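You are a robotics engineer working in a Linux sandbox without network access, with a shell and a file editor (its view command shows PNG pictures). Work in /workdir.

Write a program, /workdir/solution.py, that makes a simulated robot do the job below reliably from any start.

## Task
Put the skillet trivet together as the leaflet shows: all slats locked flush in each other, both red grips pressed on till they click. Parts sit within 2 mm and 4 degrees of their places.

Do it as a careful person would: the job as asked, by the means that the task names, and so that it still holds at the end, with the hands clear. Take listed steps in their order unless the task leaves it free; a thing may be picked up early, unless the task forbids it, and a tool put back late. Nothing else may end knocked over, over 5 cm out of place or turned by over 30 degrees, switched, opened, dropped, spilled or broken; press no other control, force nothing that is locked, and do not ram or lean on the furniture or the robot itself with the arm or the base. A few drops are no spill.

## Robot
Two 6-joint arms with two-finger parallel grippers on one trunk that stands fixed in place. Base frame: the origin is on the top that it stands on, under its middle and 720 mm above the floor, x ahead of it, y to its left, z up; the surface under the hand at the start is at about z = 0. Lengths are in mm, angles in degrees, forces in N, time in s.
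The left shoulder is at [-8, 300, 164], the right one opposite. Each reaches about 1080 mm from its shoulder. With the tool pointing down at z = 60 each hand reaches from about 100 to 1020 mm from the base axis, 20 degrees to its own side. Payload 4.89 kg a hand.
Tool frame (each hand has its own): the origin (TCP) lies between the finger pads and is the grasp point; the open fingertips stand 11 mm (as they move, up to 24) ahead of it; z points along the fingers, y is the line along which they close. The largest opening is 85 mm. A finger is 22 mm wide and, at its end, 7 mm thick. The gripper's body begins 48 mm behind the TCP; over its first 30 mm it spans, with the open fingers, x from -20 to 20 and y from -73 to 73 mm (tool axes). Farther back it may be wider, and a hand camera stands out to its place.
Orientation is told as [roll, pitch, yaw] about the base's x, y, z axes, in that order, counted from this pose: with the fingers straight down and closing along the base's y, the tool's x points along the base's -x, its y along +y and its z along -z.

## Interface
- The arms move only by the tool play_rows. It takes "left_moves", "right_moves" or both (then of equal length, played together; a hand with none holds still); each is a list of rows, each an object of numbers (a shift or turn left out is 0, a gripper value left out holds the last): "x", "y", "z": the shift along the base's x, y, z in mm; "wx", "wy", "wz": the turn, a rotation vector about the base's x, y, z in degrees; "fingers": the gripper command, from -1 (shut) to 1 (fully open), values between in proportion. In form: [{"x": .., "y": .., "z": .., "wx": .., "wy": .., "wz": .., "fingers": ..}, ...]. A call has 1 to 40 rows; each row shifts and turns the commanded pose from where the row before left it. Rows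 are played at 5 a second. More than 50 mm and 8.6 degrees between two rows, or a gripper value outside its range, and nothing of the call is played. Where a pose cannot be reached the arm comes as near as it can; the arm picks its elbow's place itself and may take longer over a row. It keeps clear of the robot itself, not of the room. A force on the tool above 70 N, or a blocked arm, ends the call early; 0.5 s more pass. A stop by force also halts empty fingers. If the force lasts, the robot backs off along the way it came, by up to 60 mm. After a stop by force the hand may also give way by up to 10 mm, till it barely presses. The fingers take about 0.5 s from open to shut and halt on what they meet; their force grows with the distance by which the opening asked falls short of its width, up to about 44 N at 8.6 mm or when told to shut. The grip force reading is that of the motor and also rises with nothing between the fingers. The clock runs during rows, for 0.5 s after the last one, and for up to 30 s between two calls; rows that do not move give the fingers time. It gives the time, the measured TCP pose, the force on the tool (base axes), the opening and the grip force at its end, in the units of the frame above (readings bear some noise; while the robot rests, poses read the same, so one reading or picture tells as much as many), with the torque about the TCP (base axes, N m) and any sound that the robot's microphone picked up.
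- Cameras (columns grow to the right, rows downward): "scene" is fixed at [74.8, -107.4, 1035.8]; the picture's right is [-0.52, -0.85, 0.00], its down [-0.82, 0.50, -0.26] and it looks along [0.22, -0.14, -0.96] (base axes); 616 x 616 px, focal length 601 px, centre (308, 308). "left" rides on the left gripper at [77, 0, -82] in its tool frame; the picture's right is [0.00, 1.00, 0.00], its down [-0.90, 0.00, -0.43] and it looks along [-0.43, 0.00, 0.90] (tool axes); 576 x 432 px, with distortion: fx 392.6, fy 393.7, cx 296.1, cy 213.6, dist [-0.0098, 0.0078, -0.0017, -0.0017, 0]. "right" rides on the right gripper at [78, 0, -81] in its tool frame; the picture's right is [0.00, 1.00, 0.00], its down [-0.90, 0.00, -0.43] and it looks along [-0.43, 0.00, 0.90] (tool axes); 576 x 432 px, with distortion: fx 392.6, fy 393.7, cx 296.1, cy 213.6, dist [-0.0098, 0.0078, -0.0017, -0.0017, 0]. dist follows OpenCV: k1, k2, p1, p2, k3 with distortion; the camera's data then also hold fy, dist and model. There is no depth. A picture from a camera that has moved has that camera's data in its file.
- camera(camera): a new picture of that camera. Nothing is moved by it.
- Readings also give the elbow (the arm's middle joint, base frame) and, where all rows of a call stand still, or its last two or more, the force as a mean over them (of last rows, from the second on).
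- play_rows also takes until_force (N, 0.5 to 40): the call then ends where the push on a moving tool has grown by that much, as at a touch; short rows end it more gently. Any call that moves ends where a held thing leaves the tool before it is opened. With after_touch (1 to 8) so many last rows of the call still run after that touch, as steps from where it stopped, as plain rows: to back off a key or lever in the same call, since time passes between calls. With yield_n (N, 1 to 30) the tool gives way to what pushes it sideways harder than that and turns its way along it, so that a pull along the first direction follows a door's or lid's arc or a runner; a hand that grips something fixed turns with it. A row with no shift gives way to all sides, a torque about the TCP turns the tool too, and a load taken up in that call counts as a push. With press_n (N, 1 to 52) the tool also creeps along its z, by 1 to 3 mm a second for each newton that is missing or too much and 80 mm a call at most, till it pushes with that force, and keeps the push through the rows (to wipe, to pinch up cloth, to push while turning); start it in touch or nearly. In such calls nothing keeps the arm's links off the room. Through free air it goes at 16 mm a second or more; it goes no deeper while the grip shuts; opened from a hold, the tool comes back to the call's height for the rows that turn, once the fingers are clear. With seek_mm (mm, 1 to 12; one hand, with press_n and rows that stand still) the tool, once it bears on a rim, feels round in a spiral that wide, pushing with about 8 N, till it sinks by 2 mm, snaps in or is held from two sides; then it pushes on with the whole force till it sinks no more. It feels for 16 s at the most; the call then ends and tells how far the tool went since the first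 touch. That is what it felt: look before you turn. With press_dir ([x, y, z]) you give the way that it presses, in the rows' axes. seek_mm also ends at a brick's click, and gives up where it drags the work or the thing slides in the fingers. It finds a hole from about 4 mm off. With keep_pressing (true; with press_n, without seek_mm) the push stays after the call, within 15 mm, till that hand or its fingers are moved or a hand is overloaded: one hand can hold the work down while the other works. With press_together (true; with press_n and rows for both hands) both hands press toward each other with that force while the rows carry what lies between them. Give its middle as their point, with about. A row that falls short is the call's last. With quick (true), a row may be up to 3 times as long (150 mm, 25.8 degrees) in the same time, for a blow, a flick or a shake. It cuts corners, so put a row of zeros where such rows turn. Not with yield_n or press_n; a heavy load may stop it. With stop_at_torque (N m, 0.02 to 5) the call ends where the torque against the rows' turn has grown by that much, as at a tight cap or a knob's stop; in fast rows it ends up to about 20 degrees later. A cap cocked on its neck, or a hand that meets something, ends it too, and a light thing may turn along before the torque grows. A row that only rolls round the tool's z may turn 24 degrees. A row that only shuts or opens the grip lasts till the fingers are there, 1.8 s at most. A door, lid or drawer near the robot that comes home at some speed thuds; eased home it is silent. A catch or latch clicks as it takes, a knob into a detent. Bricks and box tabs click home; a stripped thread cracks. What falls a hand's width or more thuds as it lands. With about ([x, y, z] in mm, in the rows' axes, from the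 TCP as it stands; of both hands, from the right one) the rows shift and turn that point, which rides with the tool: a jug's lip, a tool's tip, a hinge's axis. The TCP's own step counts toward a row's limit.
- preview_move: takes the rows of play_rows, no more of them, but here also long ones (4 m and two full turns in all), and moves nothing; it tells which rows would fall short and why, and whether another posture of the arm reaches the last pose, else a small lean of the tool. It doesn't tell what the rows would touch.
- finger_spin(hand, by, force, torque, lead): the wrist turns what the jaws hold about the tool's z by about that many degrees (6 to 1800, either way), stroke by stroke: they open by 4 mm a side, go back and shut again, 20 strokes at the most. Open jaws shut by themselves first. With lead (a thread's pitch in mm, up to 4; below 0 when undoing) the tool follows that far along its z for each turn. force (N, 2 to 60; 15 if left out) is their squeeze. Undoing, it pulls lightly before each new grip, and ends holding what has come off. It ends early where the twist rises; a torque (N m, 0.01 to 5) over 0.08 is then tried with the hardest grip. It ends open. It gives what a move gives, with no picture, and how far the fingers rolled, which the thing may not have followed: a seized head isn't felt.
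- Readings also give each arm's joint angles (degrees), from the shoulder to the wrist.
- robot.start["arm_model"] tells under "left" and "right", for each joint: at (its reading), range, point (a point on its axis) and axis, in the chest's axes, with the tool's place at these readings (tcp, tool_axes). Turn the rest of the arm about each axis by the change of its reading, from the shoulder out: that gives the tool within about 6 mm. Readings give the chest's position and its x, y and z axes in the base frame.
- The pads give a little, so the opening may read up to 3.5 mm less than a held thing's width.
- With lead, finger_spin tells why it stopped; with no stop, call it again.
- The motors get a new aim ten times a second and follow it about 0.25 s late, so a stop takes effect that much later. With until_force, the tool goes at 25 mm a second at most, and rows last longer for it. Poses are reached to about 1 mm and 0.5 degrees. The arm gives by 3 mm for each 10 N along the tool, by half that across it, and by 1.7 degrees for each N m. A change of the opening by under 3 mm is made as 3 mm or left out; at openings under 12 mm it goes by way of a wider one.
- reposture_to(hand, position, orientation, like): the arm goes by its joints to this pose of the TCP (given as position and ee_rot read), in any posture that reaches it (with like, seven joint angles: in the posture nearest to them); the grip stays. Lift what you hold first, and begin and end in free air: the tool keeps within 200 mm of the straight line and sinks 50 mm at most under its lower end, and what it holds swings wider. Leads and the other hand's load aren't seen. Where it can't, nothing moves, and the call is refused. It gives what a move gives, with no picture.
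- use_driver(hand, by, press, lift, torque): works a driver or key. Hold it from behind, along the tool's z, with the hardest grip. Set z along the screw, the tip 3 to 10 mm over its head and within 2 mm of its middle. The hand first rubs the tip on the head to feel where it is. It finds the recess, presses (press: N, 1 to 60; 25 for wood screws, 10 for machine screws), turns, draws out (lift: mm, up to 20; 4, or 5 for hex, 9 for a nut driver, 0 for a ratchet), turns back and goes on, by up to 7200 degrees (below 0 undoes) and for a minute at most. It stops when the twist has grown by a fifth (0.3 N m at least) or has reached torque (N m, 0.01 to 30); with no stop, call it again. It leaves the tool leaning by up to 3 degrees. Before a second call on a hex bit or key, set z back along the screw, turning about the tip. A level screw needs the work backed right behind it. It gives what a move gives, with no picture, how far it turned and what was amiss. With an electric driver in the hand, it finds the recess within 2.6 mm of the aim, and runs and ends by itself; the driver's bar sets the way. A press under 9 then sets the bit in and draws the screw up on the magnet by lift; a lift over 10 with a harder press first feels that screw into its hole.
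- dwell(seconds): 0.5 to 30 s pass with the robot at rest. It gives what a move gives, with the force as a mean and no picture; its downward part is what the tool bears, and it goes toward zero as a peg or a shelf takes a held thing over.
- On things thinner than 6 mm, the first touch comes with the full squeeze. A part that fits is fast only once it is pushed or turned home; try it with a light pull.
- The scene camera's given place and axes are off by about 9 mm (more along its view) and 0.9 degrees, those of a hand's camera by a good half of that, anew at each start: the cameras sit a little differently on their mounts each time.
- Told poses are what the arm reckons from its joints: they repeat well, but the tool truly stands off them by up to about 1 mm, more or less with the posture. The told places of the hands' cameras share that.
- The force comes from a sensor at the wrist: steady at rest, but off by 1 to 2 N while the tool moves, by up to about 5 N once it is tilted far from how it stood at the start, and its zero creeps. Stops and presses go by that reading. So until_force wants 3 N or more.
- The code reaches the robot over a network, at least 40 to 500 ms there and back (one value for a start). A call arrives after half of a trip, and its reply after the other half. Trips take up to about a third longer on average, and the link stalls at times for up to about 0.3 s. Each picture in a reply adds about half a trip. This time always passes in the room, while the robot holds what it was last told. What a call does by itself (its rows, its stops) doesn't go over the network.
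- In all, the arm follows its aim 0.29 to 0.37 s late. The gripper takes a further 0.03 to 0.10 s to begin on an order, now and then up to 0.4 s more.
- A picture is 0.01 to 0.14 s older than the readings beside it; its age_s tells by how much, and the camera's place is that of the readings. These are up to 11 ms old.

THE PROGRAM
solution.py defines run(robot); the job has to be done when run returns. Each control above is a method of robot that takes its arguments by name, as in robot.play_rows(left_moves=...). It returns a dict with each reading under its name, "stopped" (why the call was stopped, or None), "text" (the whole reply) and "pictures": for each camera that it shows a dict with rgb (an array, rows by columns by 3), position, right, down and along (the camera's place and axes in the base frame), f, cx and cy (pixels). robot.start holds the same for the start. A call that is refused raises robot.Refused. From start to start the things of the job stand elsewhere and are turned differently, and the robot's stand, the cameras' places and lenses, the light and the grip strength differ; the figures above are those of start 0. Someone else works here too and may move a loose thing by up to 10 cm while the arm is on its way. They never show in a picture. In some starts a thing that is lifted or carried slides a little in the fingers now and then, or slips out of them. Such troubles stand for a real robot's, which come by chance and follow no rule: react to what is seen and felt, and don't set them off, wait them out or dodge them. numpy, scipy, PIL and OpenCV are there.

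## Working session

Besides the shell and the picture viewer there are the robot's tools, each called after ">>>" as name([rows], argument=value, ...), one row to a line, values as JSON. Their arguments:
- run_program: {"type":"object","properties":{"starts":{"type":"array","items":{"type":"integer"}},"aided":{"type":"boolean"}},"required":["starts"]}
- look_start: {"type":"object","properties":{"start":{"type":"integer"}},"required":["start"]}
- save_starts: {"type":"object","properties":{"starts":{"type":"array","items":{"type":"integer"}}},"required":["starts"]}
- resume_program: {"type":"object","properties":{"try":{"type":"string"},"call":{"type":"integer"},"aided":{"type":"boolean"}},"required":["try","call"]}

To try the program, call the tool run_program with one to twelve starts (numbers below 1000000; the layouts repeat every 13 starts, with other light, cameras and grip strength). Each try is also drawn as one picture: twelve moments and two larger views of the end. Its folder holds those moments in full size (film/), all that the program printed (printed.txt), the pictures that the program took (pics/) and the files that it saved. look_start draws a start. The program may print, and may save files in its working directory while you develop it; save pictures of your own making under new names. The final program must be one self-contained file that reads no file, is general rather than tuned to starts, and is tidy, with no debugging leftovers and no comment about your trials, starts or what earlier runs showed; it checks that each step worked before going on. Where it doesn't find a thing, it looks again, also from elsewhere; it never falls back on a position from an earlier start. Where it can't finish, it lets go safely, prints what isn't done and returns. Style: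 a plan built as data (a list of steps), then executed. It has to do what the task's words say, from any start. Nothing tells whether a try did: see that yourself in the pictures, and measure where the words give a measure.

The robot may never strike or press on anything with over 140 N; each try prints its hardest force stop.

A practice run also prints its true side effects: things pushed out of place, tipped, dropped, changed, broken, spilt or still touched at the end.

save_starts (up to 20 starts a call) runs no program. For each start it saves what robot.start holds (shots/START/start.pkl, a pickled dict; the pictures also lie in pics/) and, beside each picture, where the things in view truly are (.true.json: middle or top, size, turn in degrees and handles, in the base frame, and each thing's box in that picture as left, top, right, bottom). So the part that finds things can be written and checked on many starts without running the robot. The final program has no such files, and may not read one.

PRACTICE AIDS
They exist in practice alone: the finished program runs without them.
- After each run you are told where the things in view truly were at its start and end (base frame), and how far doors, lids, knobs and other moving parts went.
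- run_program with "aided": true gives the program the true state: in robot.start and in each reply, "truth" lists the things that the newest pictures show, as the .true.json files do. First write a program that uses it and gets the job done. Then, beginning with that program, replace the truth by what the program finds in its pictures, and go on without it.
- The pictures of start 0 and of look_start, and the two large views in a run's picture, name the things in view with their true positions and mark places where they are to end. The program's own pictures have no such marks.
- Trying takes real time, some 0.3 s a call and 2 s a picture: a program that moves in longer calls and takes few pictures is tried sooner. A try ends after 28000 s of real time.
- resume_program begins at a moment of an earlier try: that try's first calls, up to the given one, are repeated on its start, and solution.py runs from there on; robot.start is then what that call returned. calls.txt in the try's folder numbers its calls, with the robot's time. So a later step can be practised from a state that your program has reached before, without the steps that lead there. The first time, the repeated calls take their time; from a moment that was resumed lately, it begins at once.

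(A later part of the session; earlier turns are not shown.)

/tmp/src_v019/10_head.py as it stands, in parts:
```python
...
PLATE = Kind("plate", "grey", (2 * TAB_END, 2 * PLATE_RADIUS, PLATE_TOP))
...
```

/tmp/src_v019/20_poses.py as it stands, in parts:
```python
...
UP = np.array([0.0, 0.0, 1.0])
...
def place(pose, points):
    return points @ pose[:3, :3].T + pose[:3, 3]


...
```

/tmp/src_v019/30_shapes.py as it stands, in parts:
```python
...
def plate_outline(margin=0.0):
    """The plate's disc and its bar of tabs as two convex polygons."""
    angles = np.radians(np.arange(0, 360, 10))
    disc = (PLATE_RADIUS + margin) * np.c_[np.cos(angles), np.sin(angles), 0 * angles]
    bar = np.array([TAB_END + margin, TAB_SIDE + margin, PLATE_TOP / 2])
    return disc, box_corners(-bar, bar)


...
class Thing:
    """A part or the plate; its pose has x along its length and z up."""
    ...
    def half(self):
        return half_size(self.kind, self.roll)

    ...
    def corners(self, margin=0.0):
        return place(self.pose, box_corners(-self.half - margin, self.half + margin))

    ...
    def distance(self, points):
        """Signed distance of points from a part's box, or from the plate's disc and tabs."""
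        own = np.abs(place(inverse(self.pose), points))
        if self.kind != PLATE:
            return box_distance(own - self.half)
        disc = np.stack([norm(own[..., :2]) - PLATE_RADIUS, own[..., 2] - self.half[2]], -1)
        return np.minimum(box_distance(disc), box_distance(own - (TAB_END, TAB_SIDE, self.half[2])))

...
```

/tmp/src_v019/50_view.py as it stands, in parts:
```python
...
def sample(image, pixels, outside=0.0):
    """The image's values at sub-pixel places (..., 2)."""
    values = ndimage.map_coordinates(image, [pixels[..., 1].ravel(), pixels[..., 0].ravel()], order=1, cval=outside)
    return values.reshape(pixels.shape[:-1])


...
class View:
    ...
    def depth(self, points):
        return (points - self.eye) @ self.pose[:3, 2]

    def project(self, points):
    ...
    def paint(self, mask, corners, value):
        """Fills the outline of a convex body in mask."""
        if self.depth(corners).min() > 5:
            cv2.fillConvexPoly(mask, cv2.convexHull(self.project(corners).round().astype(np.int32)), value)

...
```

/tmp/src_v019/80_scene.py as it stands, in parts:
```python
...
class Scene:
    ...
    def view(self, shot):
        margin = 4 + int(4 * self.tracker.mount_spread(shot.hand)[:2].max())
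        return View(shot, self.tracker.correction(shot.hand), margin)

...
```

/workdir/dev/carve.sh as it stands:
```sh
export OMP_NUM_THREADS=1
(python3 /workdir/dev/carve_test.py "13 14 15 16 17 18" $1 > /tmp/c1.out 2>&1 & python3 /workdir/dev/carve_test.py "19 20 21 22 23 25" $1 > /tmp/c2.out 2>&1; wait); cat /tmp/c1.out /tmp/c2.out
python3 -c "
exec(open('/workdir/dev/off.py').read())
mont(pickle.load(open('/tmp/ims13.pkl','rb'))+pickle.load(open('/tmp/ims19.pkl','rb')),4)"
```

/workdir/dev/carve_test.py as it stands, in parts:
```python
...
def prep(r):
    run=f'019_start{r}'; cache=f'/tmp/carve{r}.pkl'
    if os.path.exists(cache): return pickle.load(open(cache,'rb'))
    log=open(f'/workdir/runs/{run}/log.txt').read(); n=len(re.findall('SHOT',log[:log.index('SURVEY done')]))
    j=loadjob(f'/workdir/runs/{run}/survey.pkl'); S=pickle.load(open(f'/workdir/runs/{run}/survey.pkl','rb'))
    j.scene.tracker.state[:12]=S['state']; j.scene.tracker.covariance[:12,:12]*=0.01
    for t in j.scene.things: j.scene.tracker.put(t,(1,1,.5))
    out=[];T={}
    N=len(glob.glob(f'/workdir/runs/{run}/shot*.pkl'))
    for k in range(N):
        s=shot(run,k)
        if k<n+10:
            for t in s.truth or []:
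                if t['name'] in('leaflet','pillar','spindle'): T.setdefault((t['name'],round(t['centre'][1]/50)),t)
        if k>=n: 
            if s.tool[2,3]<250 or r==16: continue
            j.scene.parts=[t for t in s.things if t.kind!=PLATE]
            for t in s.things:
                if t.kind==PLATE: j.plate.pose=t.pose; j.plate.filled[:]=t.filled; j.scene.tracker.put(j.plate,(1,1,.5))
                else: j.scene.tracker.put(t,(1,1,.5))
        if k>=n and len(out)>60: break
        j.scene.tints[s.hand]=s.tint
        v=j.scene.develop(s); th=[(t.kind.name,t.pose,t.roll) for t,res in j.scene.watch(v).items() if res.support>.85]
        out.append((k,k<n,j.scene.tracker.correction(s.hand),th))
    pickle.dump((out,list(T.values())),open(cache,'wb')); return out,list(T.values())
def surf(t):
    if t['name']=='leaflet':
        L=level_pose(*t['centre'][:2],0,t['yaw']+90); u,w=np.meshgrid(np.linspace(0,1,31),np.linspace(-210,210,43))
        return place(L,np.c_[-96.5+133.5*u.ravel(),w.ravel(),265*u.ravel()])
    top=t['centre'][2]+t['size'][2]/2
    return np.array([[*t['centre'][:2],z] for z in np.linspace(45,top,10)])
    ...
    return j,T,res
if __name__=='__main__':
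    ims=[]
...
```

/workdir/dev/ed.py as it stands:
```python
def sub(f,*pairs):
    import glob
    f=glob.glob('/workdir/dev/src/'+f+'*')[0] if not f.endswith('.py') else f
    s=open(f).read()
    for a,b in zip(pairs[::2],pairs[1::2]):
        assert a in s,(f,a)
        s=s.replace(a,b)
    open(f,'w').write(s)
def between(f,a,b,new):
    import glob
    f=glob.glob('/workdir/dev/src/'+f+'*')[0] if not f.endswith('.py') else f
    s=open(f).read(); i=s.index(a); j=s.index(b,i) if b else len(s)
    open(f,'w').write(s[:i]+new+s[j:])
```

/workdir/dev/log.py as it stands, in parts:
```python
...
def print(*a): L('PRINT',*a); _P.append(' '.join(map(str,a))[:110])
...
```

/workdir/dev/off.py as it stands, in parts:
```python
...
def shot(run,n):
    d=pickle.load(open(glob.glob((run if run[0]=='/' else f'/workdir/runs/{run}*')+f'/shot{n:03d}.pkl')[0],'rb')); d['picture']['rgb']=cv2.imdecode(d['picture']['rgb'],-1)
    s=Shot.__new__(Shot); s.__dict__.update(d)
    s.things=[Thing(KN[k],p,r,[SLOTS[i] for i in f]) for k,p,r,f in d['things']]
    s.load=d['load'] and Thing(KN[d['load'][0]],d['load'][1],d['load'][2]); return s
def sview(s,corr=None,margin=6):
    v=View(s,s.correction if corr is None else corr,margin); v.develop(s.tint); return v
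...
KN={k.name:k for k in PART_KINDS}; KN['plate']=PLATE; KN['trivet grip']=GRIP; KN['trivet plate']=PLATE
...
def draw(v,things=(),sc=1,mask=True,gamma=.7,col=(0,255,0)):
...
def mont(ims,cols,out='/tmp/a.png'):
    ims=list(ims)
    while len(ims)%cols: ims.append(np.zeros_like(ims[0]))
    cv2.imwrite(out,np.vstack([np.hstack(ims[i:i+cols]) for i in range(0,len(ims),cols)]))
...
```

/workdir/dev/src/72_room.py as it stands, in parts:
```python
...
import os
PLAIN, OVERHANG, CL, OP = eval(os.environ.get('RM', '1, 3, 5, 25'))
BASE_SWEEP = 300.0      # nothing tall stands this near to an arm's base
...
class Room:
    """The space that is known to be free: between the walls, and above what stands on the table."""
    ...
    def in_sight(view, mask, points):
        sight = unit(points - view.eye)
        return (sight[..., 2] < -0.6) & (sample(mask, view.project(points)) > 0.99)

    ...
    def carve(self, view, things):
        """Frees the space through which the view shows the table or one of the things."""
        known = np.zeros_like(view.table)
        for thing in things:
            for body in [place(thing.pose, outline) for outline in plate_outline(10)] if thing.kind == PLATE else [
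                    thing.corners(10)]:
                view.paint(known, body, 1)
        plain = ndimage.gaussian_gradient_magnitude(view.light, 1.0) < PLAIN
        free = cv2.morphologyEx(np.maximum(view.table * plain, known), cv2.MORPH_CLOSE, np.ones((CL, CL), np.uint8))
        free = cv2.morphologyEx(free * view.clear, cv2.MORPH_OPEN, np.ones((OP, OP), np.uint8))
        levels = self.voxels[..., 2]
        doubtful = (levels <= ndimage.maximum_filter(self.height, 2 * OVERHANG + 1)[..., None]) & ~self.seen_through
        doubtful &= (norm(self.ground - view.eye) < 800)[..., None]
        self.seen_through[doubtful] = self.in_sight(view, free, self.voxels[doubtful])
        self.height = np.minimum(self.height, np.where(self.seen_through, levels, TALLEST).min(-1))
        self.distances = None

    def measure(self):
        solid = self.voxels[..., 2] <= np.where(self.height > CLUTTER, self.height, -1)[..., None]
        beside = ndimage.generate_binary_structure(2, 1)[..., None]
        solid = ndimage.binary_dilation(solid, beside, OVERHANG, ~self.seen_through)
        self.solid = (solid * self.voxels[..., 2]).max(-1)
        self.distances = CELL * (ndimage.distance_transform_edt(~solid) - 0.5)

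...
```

View /tmp/a.png

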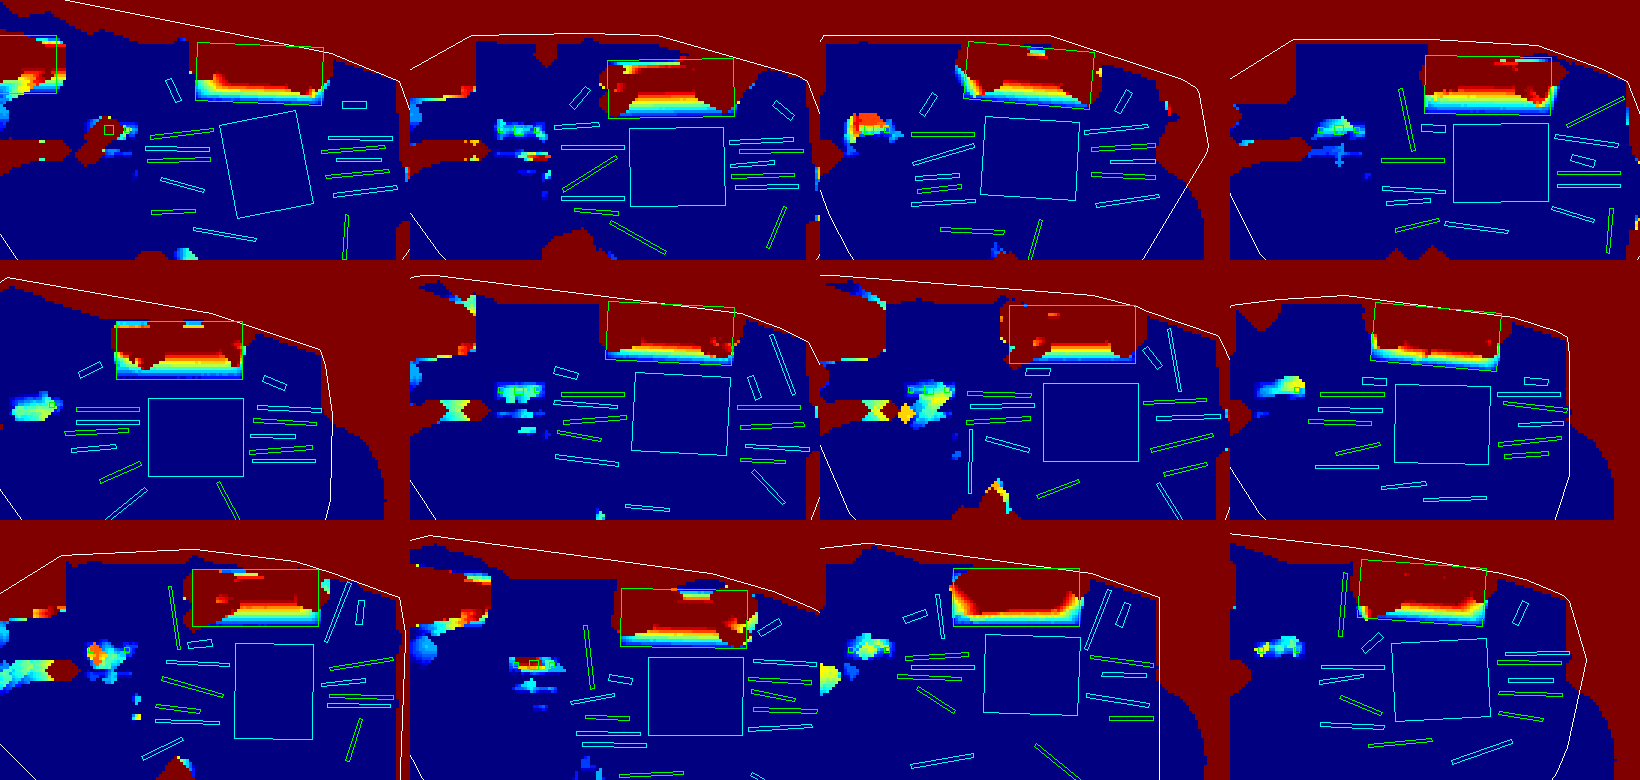

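```bash
cd /workdir; cat > /tmp/l4.py <<'E'
sys_argv=None
exec(open('/workdir/dev/carve_test.py').read().replace("__name__=='__main__'","0"))
ims=[]
for r,name in ((13,'leaflet'),(19,'leaflet'),(21,'leaflet'),(21,'pillar'),(16,'pillar'),(14,'pillar')):
    out,T=prep(r); best=None
    P=np.concatenate([surf(t) for t in T if t['name']==name and t['centre'][1]<500]); P=P[P[:,2]>45]
    for k,first,corr,th in out:
        if not first: continue
        v=sview(shot(f'019_start{r}',k),corr,5); known=np.zeros_like(v.table)
        for a,b,c in th:
            thing=Thing(KN[a],b,c)
            for body in [place(thing.pose, o) for o in plate_outline(10)] if thing.kind == PLATE else [thing.corners(10)]: v.paint(known,body,1)
        free = cv2.morphologyEx(np.maximum(v.table, known), cv2.MORPH_CLOSE, np.ones((5, 5), np.uint8))
        free = cv2.morphologyEx(free * v.clear, cv2.MORPH_OPEN, np.ones((25, 25), np.uint8))
        dt=cv2.distanceTransform(free.astype('u1'),cv2.DIST_L2,3)
        s=sample(dt,v.project(P))*v.depth(P)/390*Room.in_sight(v,free,P)
        if best is None or s.max()>best[0]: best=(s.max(),k,v,free,P)
    s,k,v,free,P=best; print(r,name,k,round(s,1))
    im=draw(v,mask=False); cs,_=cv2.findContours((free>.5).astype('u1'),cv2.RETR_LIST,cv2.CHAIN_APPROX_NONE); cv2.drawContours(im,cs,-1,(0,255,0))
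    for q in v.project(P[v.depth(P)>10]): cv2.circle(im,(int(q[0]),int(q[1])),1,(0,0,255),-1)
    ims.append(im)
mont(ims,3)
E
OMP_NUM_THREADS=1 python3 /tmp/l4.py
```

```text
13 leaflet 14 19.8
19 leaflet 7 18.8
21 leaflet 18 24.4
21 pillar 0 8.7
16 pillar 3 17.2
14 pillar 0 9.0
```

View /tmp/a.png

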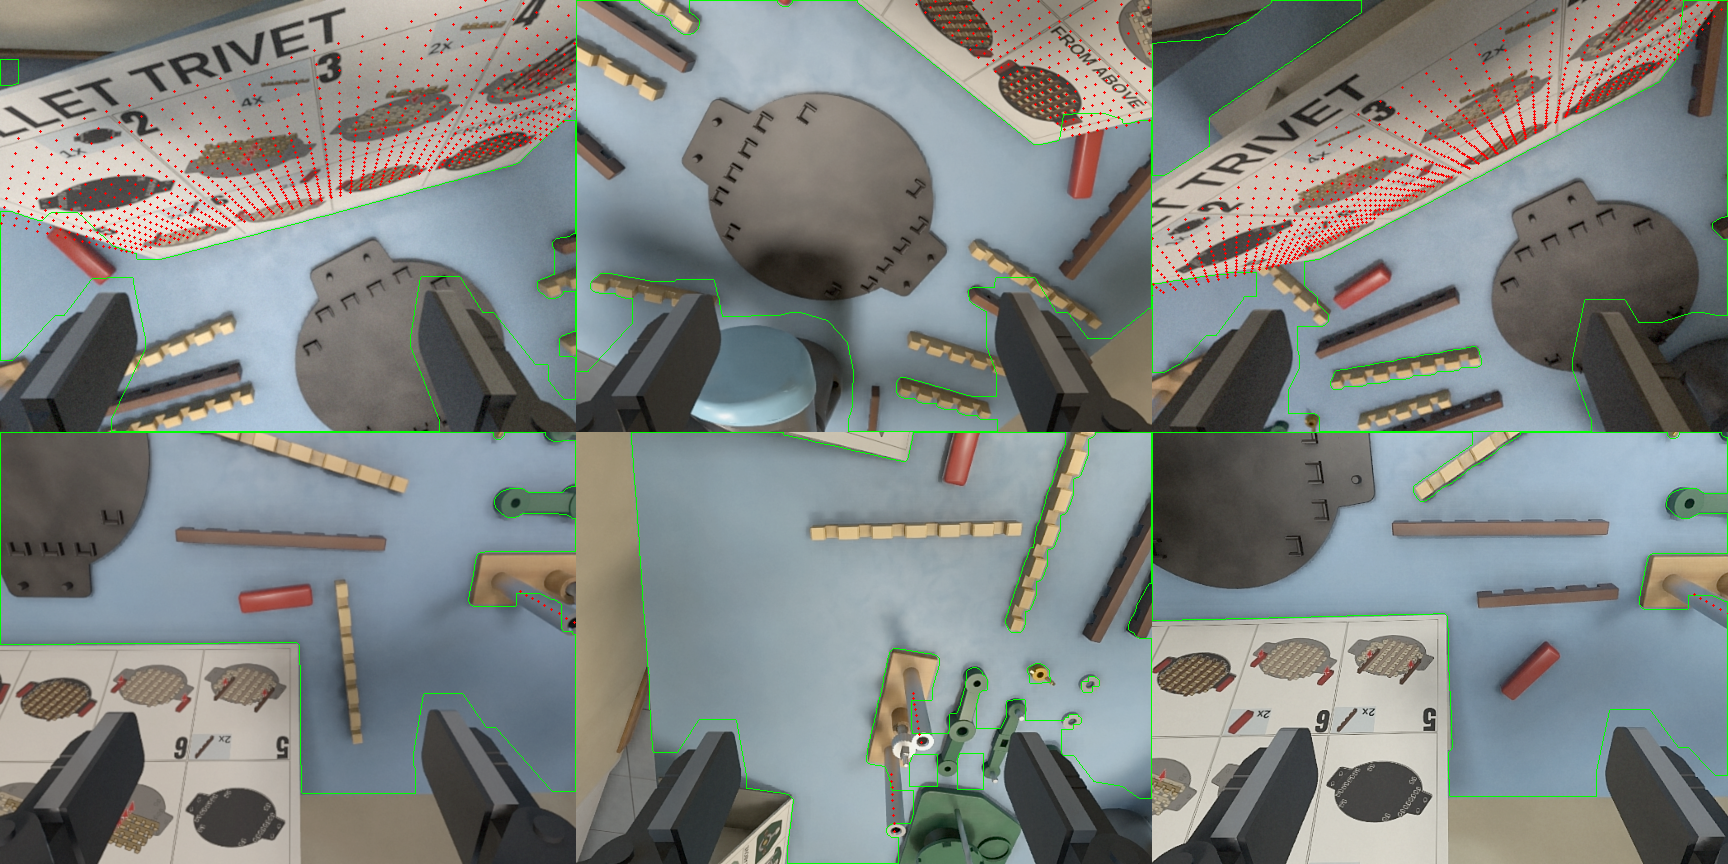

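```bash
cd /workdir; python3 - <<'E'
exec(open('/workdir/dev/ed.py').read())
sub('72',"plate_outline(10)] if thing.kind == PLATE else [\n                    thing.corners(10)]","plate_outline(KM)] if thing.kind == PLATE else [\n                    thing.corners(KM)]",
"""        free = cv2.morphologyEx(np.maximum(view.table * plain, known), cv2.MORPH_CLOSE, np.ones((CL, CL), np.uint8))
""","""        foreign = cv2.morphologyEx(view.clear * (1 - np.maximum(view.table, known)), cv2.MORPH_OPEN, np.ones((15, 15)))
        known *= 1 - cv2.dilate(foreign, np.ones((FD, FD))) * (1 - view.table)
        free = cv2.morphologyEx(np.maximum(view.table * plain, known), cv2.MORPH_CLOSE, np.ones((CL, CL), np.uint8))
""",
"PLAIN, OVERHANG, CL, OP = eval(os.environ.get('RM', '1, 3, 5, 25'))","PLAIN, OVERHANG, CL, OP, KM, FD = eval(os.environ.get('RM', '1, 3, 5, 25, 8, 61'))",
"        solid = ndimage.binary_dilation(solid, beside, OVERHANG, ~self.seen_through)\n","        solid = ndimage.binary_dilation(solid, beside, OVERHANG, ~self.seen_through) if OVERHANG else solid\n")
E
for rm in "1,0,5,25,8,61" "0.012,0,3,25,8,61" "0.012,2,3,25,8,61"; do echo $rm; RM=$rm dev/carve.sh | sed 's/np.int64//g; s/access.*\]//; s/[(),'"'"']//g'; done
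```

```text
1,0,5,25,8,61
13 [pill 16 leaf 5@[0 210 177] spin -5] takes [0 3 9 14] 285  380
14 [pill 22 pill 23 leaf 5@[16 210 230] spin -5] takes [2 4 6 10] 208  380
15 [leaf 12@[14 -212 256] pill 28 spin -2] takes [0 4 8 10] 224  459
16 [pill 43 leaf 6@[36 209 256] pill 34 spin -2] takes [0 7 11 12] 268  359
17 [leaf 6@[28 -210 247] pill 6] takes [4 9 11 11] 223  469
18 [pill 19 leaf 4@[-59 213 53] spin -4 pill 29] takes [0 2 4 10] 297  441
19 [pill 17 spin -1 leaf 4@[-21 210 150] pill 50] takes [0 0 3 4] 218  401
20 [leaf 4@[-7 211 141] pill 8] takes [1 3 7 8] 222  445
21 [pill 40 pill 8 leaf 14@[37 -210 265]] takes [1 2 2 5] 233  335
22 [pill 25 pill 21 leaf 8@[11 -210 221] spin 2] takes [2 2 2 3] 231  271
23 [leaf 15@[37 210 265] pill 19 pill 40] takes [0 0 2 10] 237  504
25 [leaf 3@[-31 -208 159] pill 14 pill 6] takes [1 3 5 7] 261  452
0.012,0,3,25,8,61
13 [pill -5 leaf 2@[9 210 194] spin -5] takes [0 2 3 3] 164  359
14 [pill -5 pill -5 leaf 5@[16 210 230] spin -5] takes [1 4 4 5] 150  369
15 [leaf 2@[2 211 159] pill -5 spin -5] takes [0 1 3 4] 179  437
16 [pill -5 leaf 6@[41 209 265] pill -5 spin -5] takes [0 0 4 5] 171  340
17 [leaf 2@[33 -210 256] pill -5] takes [1 3 9 11] 206  443
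18 [pill -5 leaf -2@[-18 -209 177] spin -5 pill -5] takes [0 2 3 6] 164  428
19 [pill -5 spin -5 leaf -2@[-16 210 159] pill -5] takes [0 0 1 3] 143  401
20 [leaf 1@[2 211 159] pill -5] takes [0 1 3 7] 168  439
21 [pill -5 pill -5 leaf 1@[-16 210 159]] takes [0 0 0 1] 132  327
22 [pill -5 pill -5 leaf 2@[11 -210 221] spin -5] takes [0 1 2 3] 134  252
23 [leaf 14@[37 210 265] pill -5 pill -5] takes [0 0 0 2] 155  491
25 [leaf 0@[-40 -208 141] pill -5 pill -5] takes [1 3 3 4] 213  450
0.012,2,3,25,8,61
13 [pill -5 leaf 1@[0 210 177] spin -5] takes [0 0 0 1] 136  351
14 [pill -5 pill -5 leaf 4@[7 210 212] spin -5] takes [0 1 1 2] 120  354
15 [leaf 2@[2 211 159] pill -5 spin -5] takes [0 0 0 1] 152  433
16 [pill -5 leaf -1@[-20 -210 159] pill -5 spin -5] takes [0 0 1 3] 132  336
17 [leaf 2@[24 -210 238] pill -5] takes [0 2 8 9] 186  443
18 [pill -5 leaf -3@[-41 -208 132] spin -5 pill -5] takes [0 1 2 3] 140  428
19 [pill -5 spin -5 leaf -2@[-39 210 115] pill -5] takes [0 0 0 1] 120  390
20 [leaf 1@[2 211 159] pill -5] takes [0 0 3 7] 157  436
21 [pill -5 pill -5 leaf 1@[-16 210 159]] takes [0 0 0 1] 110  313
22 [pill -5 pill -5 leaf 1@[2 -210 203] spin -5] takes [0 0 2 3] 114  245
23 [leaf 9@[37 210 265] pill -5 pill -5] takes [0 0 0 0] 128  465
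25 [leaf 0@[-40 -208 141] pill -5 pill -5] takes [0 1 3 4] 195  447
```

```bash
cd /workdir; python3 - <<'E'
exec(open('/workdir/dev/ed.py').read())
between('72',"        plain = ndimage","        free = cv2.morphologyEx(free * view.clear","""        plain = ndimage.gaussian_gradient_magnitude(view.light, 1.0) < PLAIN
        foreign = cv2.morphologyEx(view.clear * (1 - np.maximum(view.table, known)), cv2.MORPH_OPEN, np.ones((15, 15)))
        apart = cv2.distanceTransform((1 - foreign).astype(np.uint8), cv2.DIST_L2, 3)
        free = np.maximum(view.table * (plain | (apart > PD)), known * np.maximum(apart > FD, view.table))
        free = cv2.morphologyEx(free, cv2.MORPH_CLOSE, np.ones((CL, CL), np.uint8))
""")
sub('72',"KM, FD = eval(os.environ.get('RM', '1, 3, 5, 25, 8, 61'))","KM, FD, PD = eval(os.environ.get('RM', '0.02, 0, 3, 25, 8, 30, 90'))")
E
for rm in "0.02,0,3,25,10,30,900" "0.03,0,3,25,10,30,900" "0.02,0,3,25,10,30,90" ; do echo $rm; RM=$rm dev/carve.sh | sed 's/np.int64//g; s/access.*\]//; s/[(),'"'"']//g; s/@\[[^]]*\]//'; done
```

```text
0.02,0,3,25,10,30,900
13 [pill -5 leaf 2 spin -5] takes [0 3 4 5] 195  374
14 [pill -5 pill -5 leaf 5 spin -5] takes [1 4 6 7] 174  379
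15 [leaf 2 pill -5 spin -5] takes [0 1 3 4] 190  455
16 [pill -5 leaf 6 pill -5 spin -5] takes [0 5 5 6] 194  383
17 [leaf 5 pill -5] takes [2 4 9 11] 208  449
18 [pill -5 leaf 3 spin -5 pill -5] takes [0 2 4 8] 193  441
19 [pill -5 spin -5 leaf 3 pill -5] takes [0 0 3 4] 171  401
20 [leaf 2 pill -5] takes [3 3 5 7] 189  445
21 [pill -5 pill -5 leaf 8] takes [0 1 1 2] 152  333
22 [pill -5 pill -5 leaf 4 spin -5] takes [0 1 2 3] 171  271
23 [leaf 15 pill -5 pill -5] takes [0 0 0 2] 170  504
25 [leaf 3 pill -5 pill -5] takes [3 3 4 5] 225  452
0.03,0,3,25,10,30,900
13 [pill -5 leaf 4 spin -5] takes [0 3 5 8] 224  374
14 [pill -5 pill -5 leaf 5 spin -5] takes [1 4 6 7] 176  379
15 [leaf 2 pill -5 spin -5] takes [0 3 3 4] 194  457
16 [pill -5 leaf 6 pill -5 spin -5] takes [0 5 5 7] 228  385
17 [leaf 5 pill -5] takes [4 4 9 11] 210  455
18 [pill -5 leaf 3 spin -5 pill -5] takes [0 2 4 8] 203  441
19 [pill -5 spin -5 leaf 3 pill -5] takes [0 0 3 4] 172  401
20 [leaf 3 pill -5] takes [3 3 5 7] 195  445
21 [pill -5 pill -5 leaf 9] takes [0 1 2 4] 162  334
22 [pill 10 pill -5 leaf 4 spin 2] takes [0 2 2 3] 186  271
23 [leaf 15 pill -5 pill -5] takes [0 0 0 2] 179  504
25 [leaf 3 pill -5 pill -5] takes [3 3 4 5] 227  452
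0.02,0,3,25,10,30,90
13 [pill -5 leaf 2 spin -5] takes [0 3 4 8] 222  374
14 [pill -5 pill -5 leaf 5 spin -5] takes [1 4 6 7] 176  379
15 [leaf 2 pill -5 spin -5] takes [0 3 4 5] 194  455
16 [pill -5 leaf 6 pill -5 spin -5] takes [0 6 6 10] 207  383
17 [leaf 5 pill -5] takes [2 4 9 11] 208  461
18 [pill -5 leaf 3 spin -5 pill -5] takes [0 2 4 8] 200  441
19 [pill -5 spin -5 leaf 3 pill -5] takes [0 0 3 4] 173  401
20 [leaf 2 pill -5] takes [3 3 7 8] 193  445
21 [pill -5 pill -5 leaf 8] takes [0 1 1 2] 153  333
22 [pill -5 pill -5 leaf 4 spin -5] takes [0 1 2 3] 178  271
23 [leaf 15 pill -5 pill -5] takes [0 0 0 2] 174  504
25 [leaf 3 pill -5 pill -5] takes [3 3 4 5] 246  452
```

View /tmp/a.png

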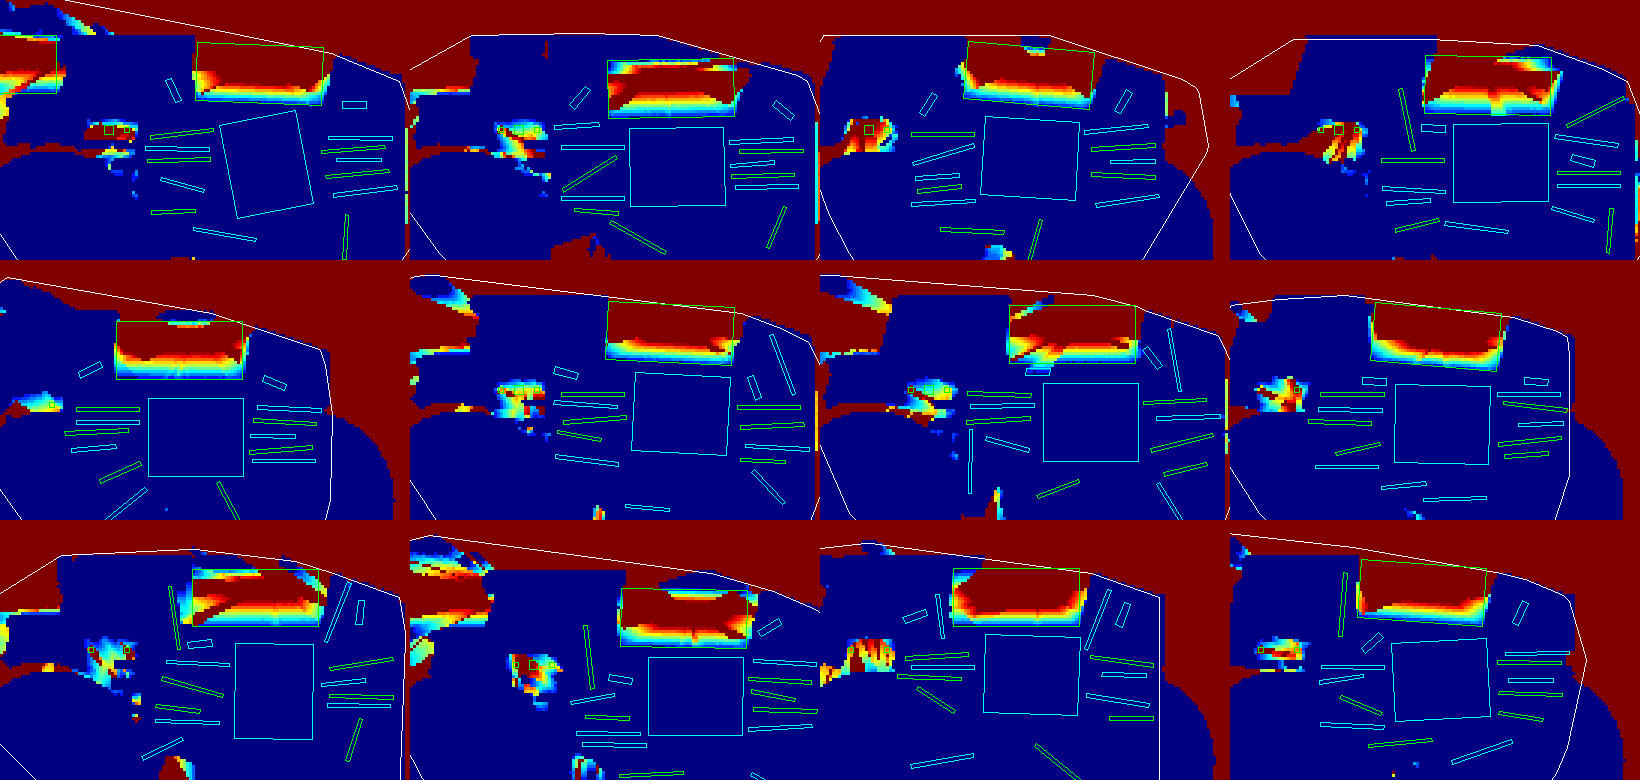

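```bash
cd /workdir; python3 - <<'E'
exec(open('/workdir/dev/ed.py').read())
sub('72',"""                view.paint(known, body, 1)
""","""                view.paint(known, body, 1)
            self.height[thing.distance(self.ground + thing.half[2] * UP) < 8] = 0
""")
E
for rm in "0.022,0,3,25,10,30,90" "0.022,0,3,19,10,30,90" "0.022,0,3,15,10,30,90" ; do echo $rm; RM=$rm dev/carve.sh | sed 's/np.int64//g; s/access.*\]//; s/[(),'"'"']//g; s/@\[[^]]*\]//'; done; echo later;  RM="0.022,0,3,19,10,30,90" dev/carve.sh 1 | sed 's/np.int64//g; s/access.*\]//; s/[(),'"'"']//g'
```

```text
0.022,0,3,25,10,30,90
13 [pill -5 leaf 2 spin -5] takes [0 3 8 11] 230  374
14 [pill -5 pill -5 leaf 5 spin -5] takes [1 4 6 7] 176  379
15 [leaf 2 pill -5 spin -5] takes [0 3 4 5] 194  457
16 [pill -5 leaf 6 pill -5 spin -5] takes [0 6 9 10] 211  383
17 [leaf 5 pill -5] takes [4 4 9 11] 210  461
18 [pill -5 leaf 3 spin -5 pill -5] takes [0 2 4 8] 202  441
19 [pill -5 spin -5 leaf 3 pill -5] takes [0 0 3 4] 173  401
20 [leaf 3 pill -5] takes [3 3 7 8] 198  445
21 [pill -5 pill -5 leaf 8] takes [0 1 1 2] 157  333
22 [pill 7 pill -5 leaf 4 spin 2] takes [0 1 2 3] 180  271
23 [leaf 15 pill -5 pill -5] takes [0 0 0 2] 176  504
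25 [leaf 3 pill -5 pill -5] takes [3 3 4 5] 248  452
0.022,0,3,19,10,30,90
13 [pill -5 leaf 2 spin -5] takes [0 3 8 11] 248  382
14 [pill -5 pill -5 leaf 5 spin -5] takes [1 4 6 8] 179  379
15 [leaf 7 pill 5 spin -5] takes [0 4 5 8] 202  457
16 [pill -5 leaf 6 pill -5 spin -5] takes [0 7 10 10] 224  384
17 [leaf 5 pill -5] takes [4 4 9 11] 210  461
18 [pill 5 leaf 3 spin 2 pill -5] takes [0 2 4 8] 228  441
19 [pill -5 spin -5 leaf 3 pill -5] takes [0 0 3 4] 178  401
20 [leaf 3 pill -5] takes [3 3 7 8] 209  445
21 [pill -5 pill -5 leaf 12] takes [0 1 2 3] 184  335
22 [pill 8 pill -5 leaf 6 spin 2] takes [0 1 2 3] 184  275
23 [leaf 15 pill 2 pill -5] takes [0 0 0 6] 204  504
25 [leaf 3 pill -5 pill -5] takes [5 7 7 7] 259  452
0.022,0,3,15,10,30,90
13 [pill -5 leaf 2 spin -5] takes [0 3 8 11] 257  382
14 [pill -5 pill -5 leaf 5 spin -5] takes [2 4 6 8] 182  379
15 [leaf 7 pill 5 spin -5] takes [0 4 8 8] 208  457
16 [pill -5 leaf 6 pill -5 spin -5] takes [0 7 10 11] 231  390
17 [leaf 5 pill -5] takes [4 4 9 11] 213  461
18 [pill 5 leaf 3 spin 3 pill -5] takes [0 2 4 8] 277  441
19 [pill -5 spin -5 leaf 3 pill -5] takes [0 0 3 4] 191  404
20 [leaf 3 pill -5] takes [3 5 7 8] 213  445
21 [pill -5 pill -5 leaf 12] takes [0 1 2 3] 197  336
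22 [pill 8 pill -5 leaf 6 spin 2] takes [0 1 2 3] 201  275
23 [leaf 15 pill 2 pill 5] takes [0 0 2 8] 208  504
25 [leaf 9 pill -5 pill -5] takes [5 7 7 7] 263  452
later
13 [pill -5 leaf 2@[9 210 194] spin -5] takes [0 3 8 11] 248  382
14 [pill 2 pill -5 leaf 11@[33 211 265] spin 15] takes [4 6 10 13] 283  397
15 [leaf 8@[55 206 265] pill 5 spin -5] takes [0 4 5 8] 203  457
16 [pill -5 leaf 6@[41 209 265] pill -5 spin -5] takes [0 7 10 10] 224  384
17 [leaf 5@[15 -210 221] pill -5] takes [4 4 9 11] 210  461
18 [pill 5 leaf 3@[-28 212 115] spin 2 pill -5] takes [0 2 4 8] 228  441
19 [pill -5 spin -5 leaf 3@[-12 210 168] pill -5] takes [0 0 3 4] 185  401
20 [leaf 3@[1 -211 230] pill -5] takes [3 3 7 8] 209  445
21 [pill -5 pill -5 leaf 12@[37 -210 265]] takes [1 2 2 5] 227  343
22 [pill 8 pill -5 leaf 6@[2 -210 203] spin 2] takes [0 1 2 3] 188  275
23 [leaf 15@[37 210 265] pill 2 pill -5] takes [0 0 0 7] 205  504
25 [leaf 3@[-31 -208 159] pill 5 pill -5] takes [5 7 7 7] 267  452
```

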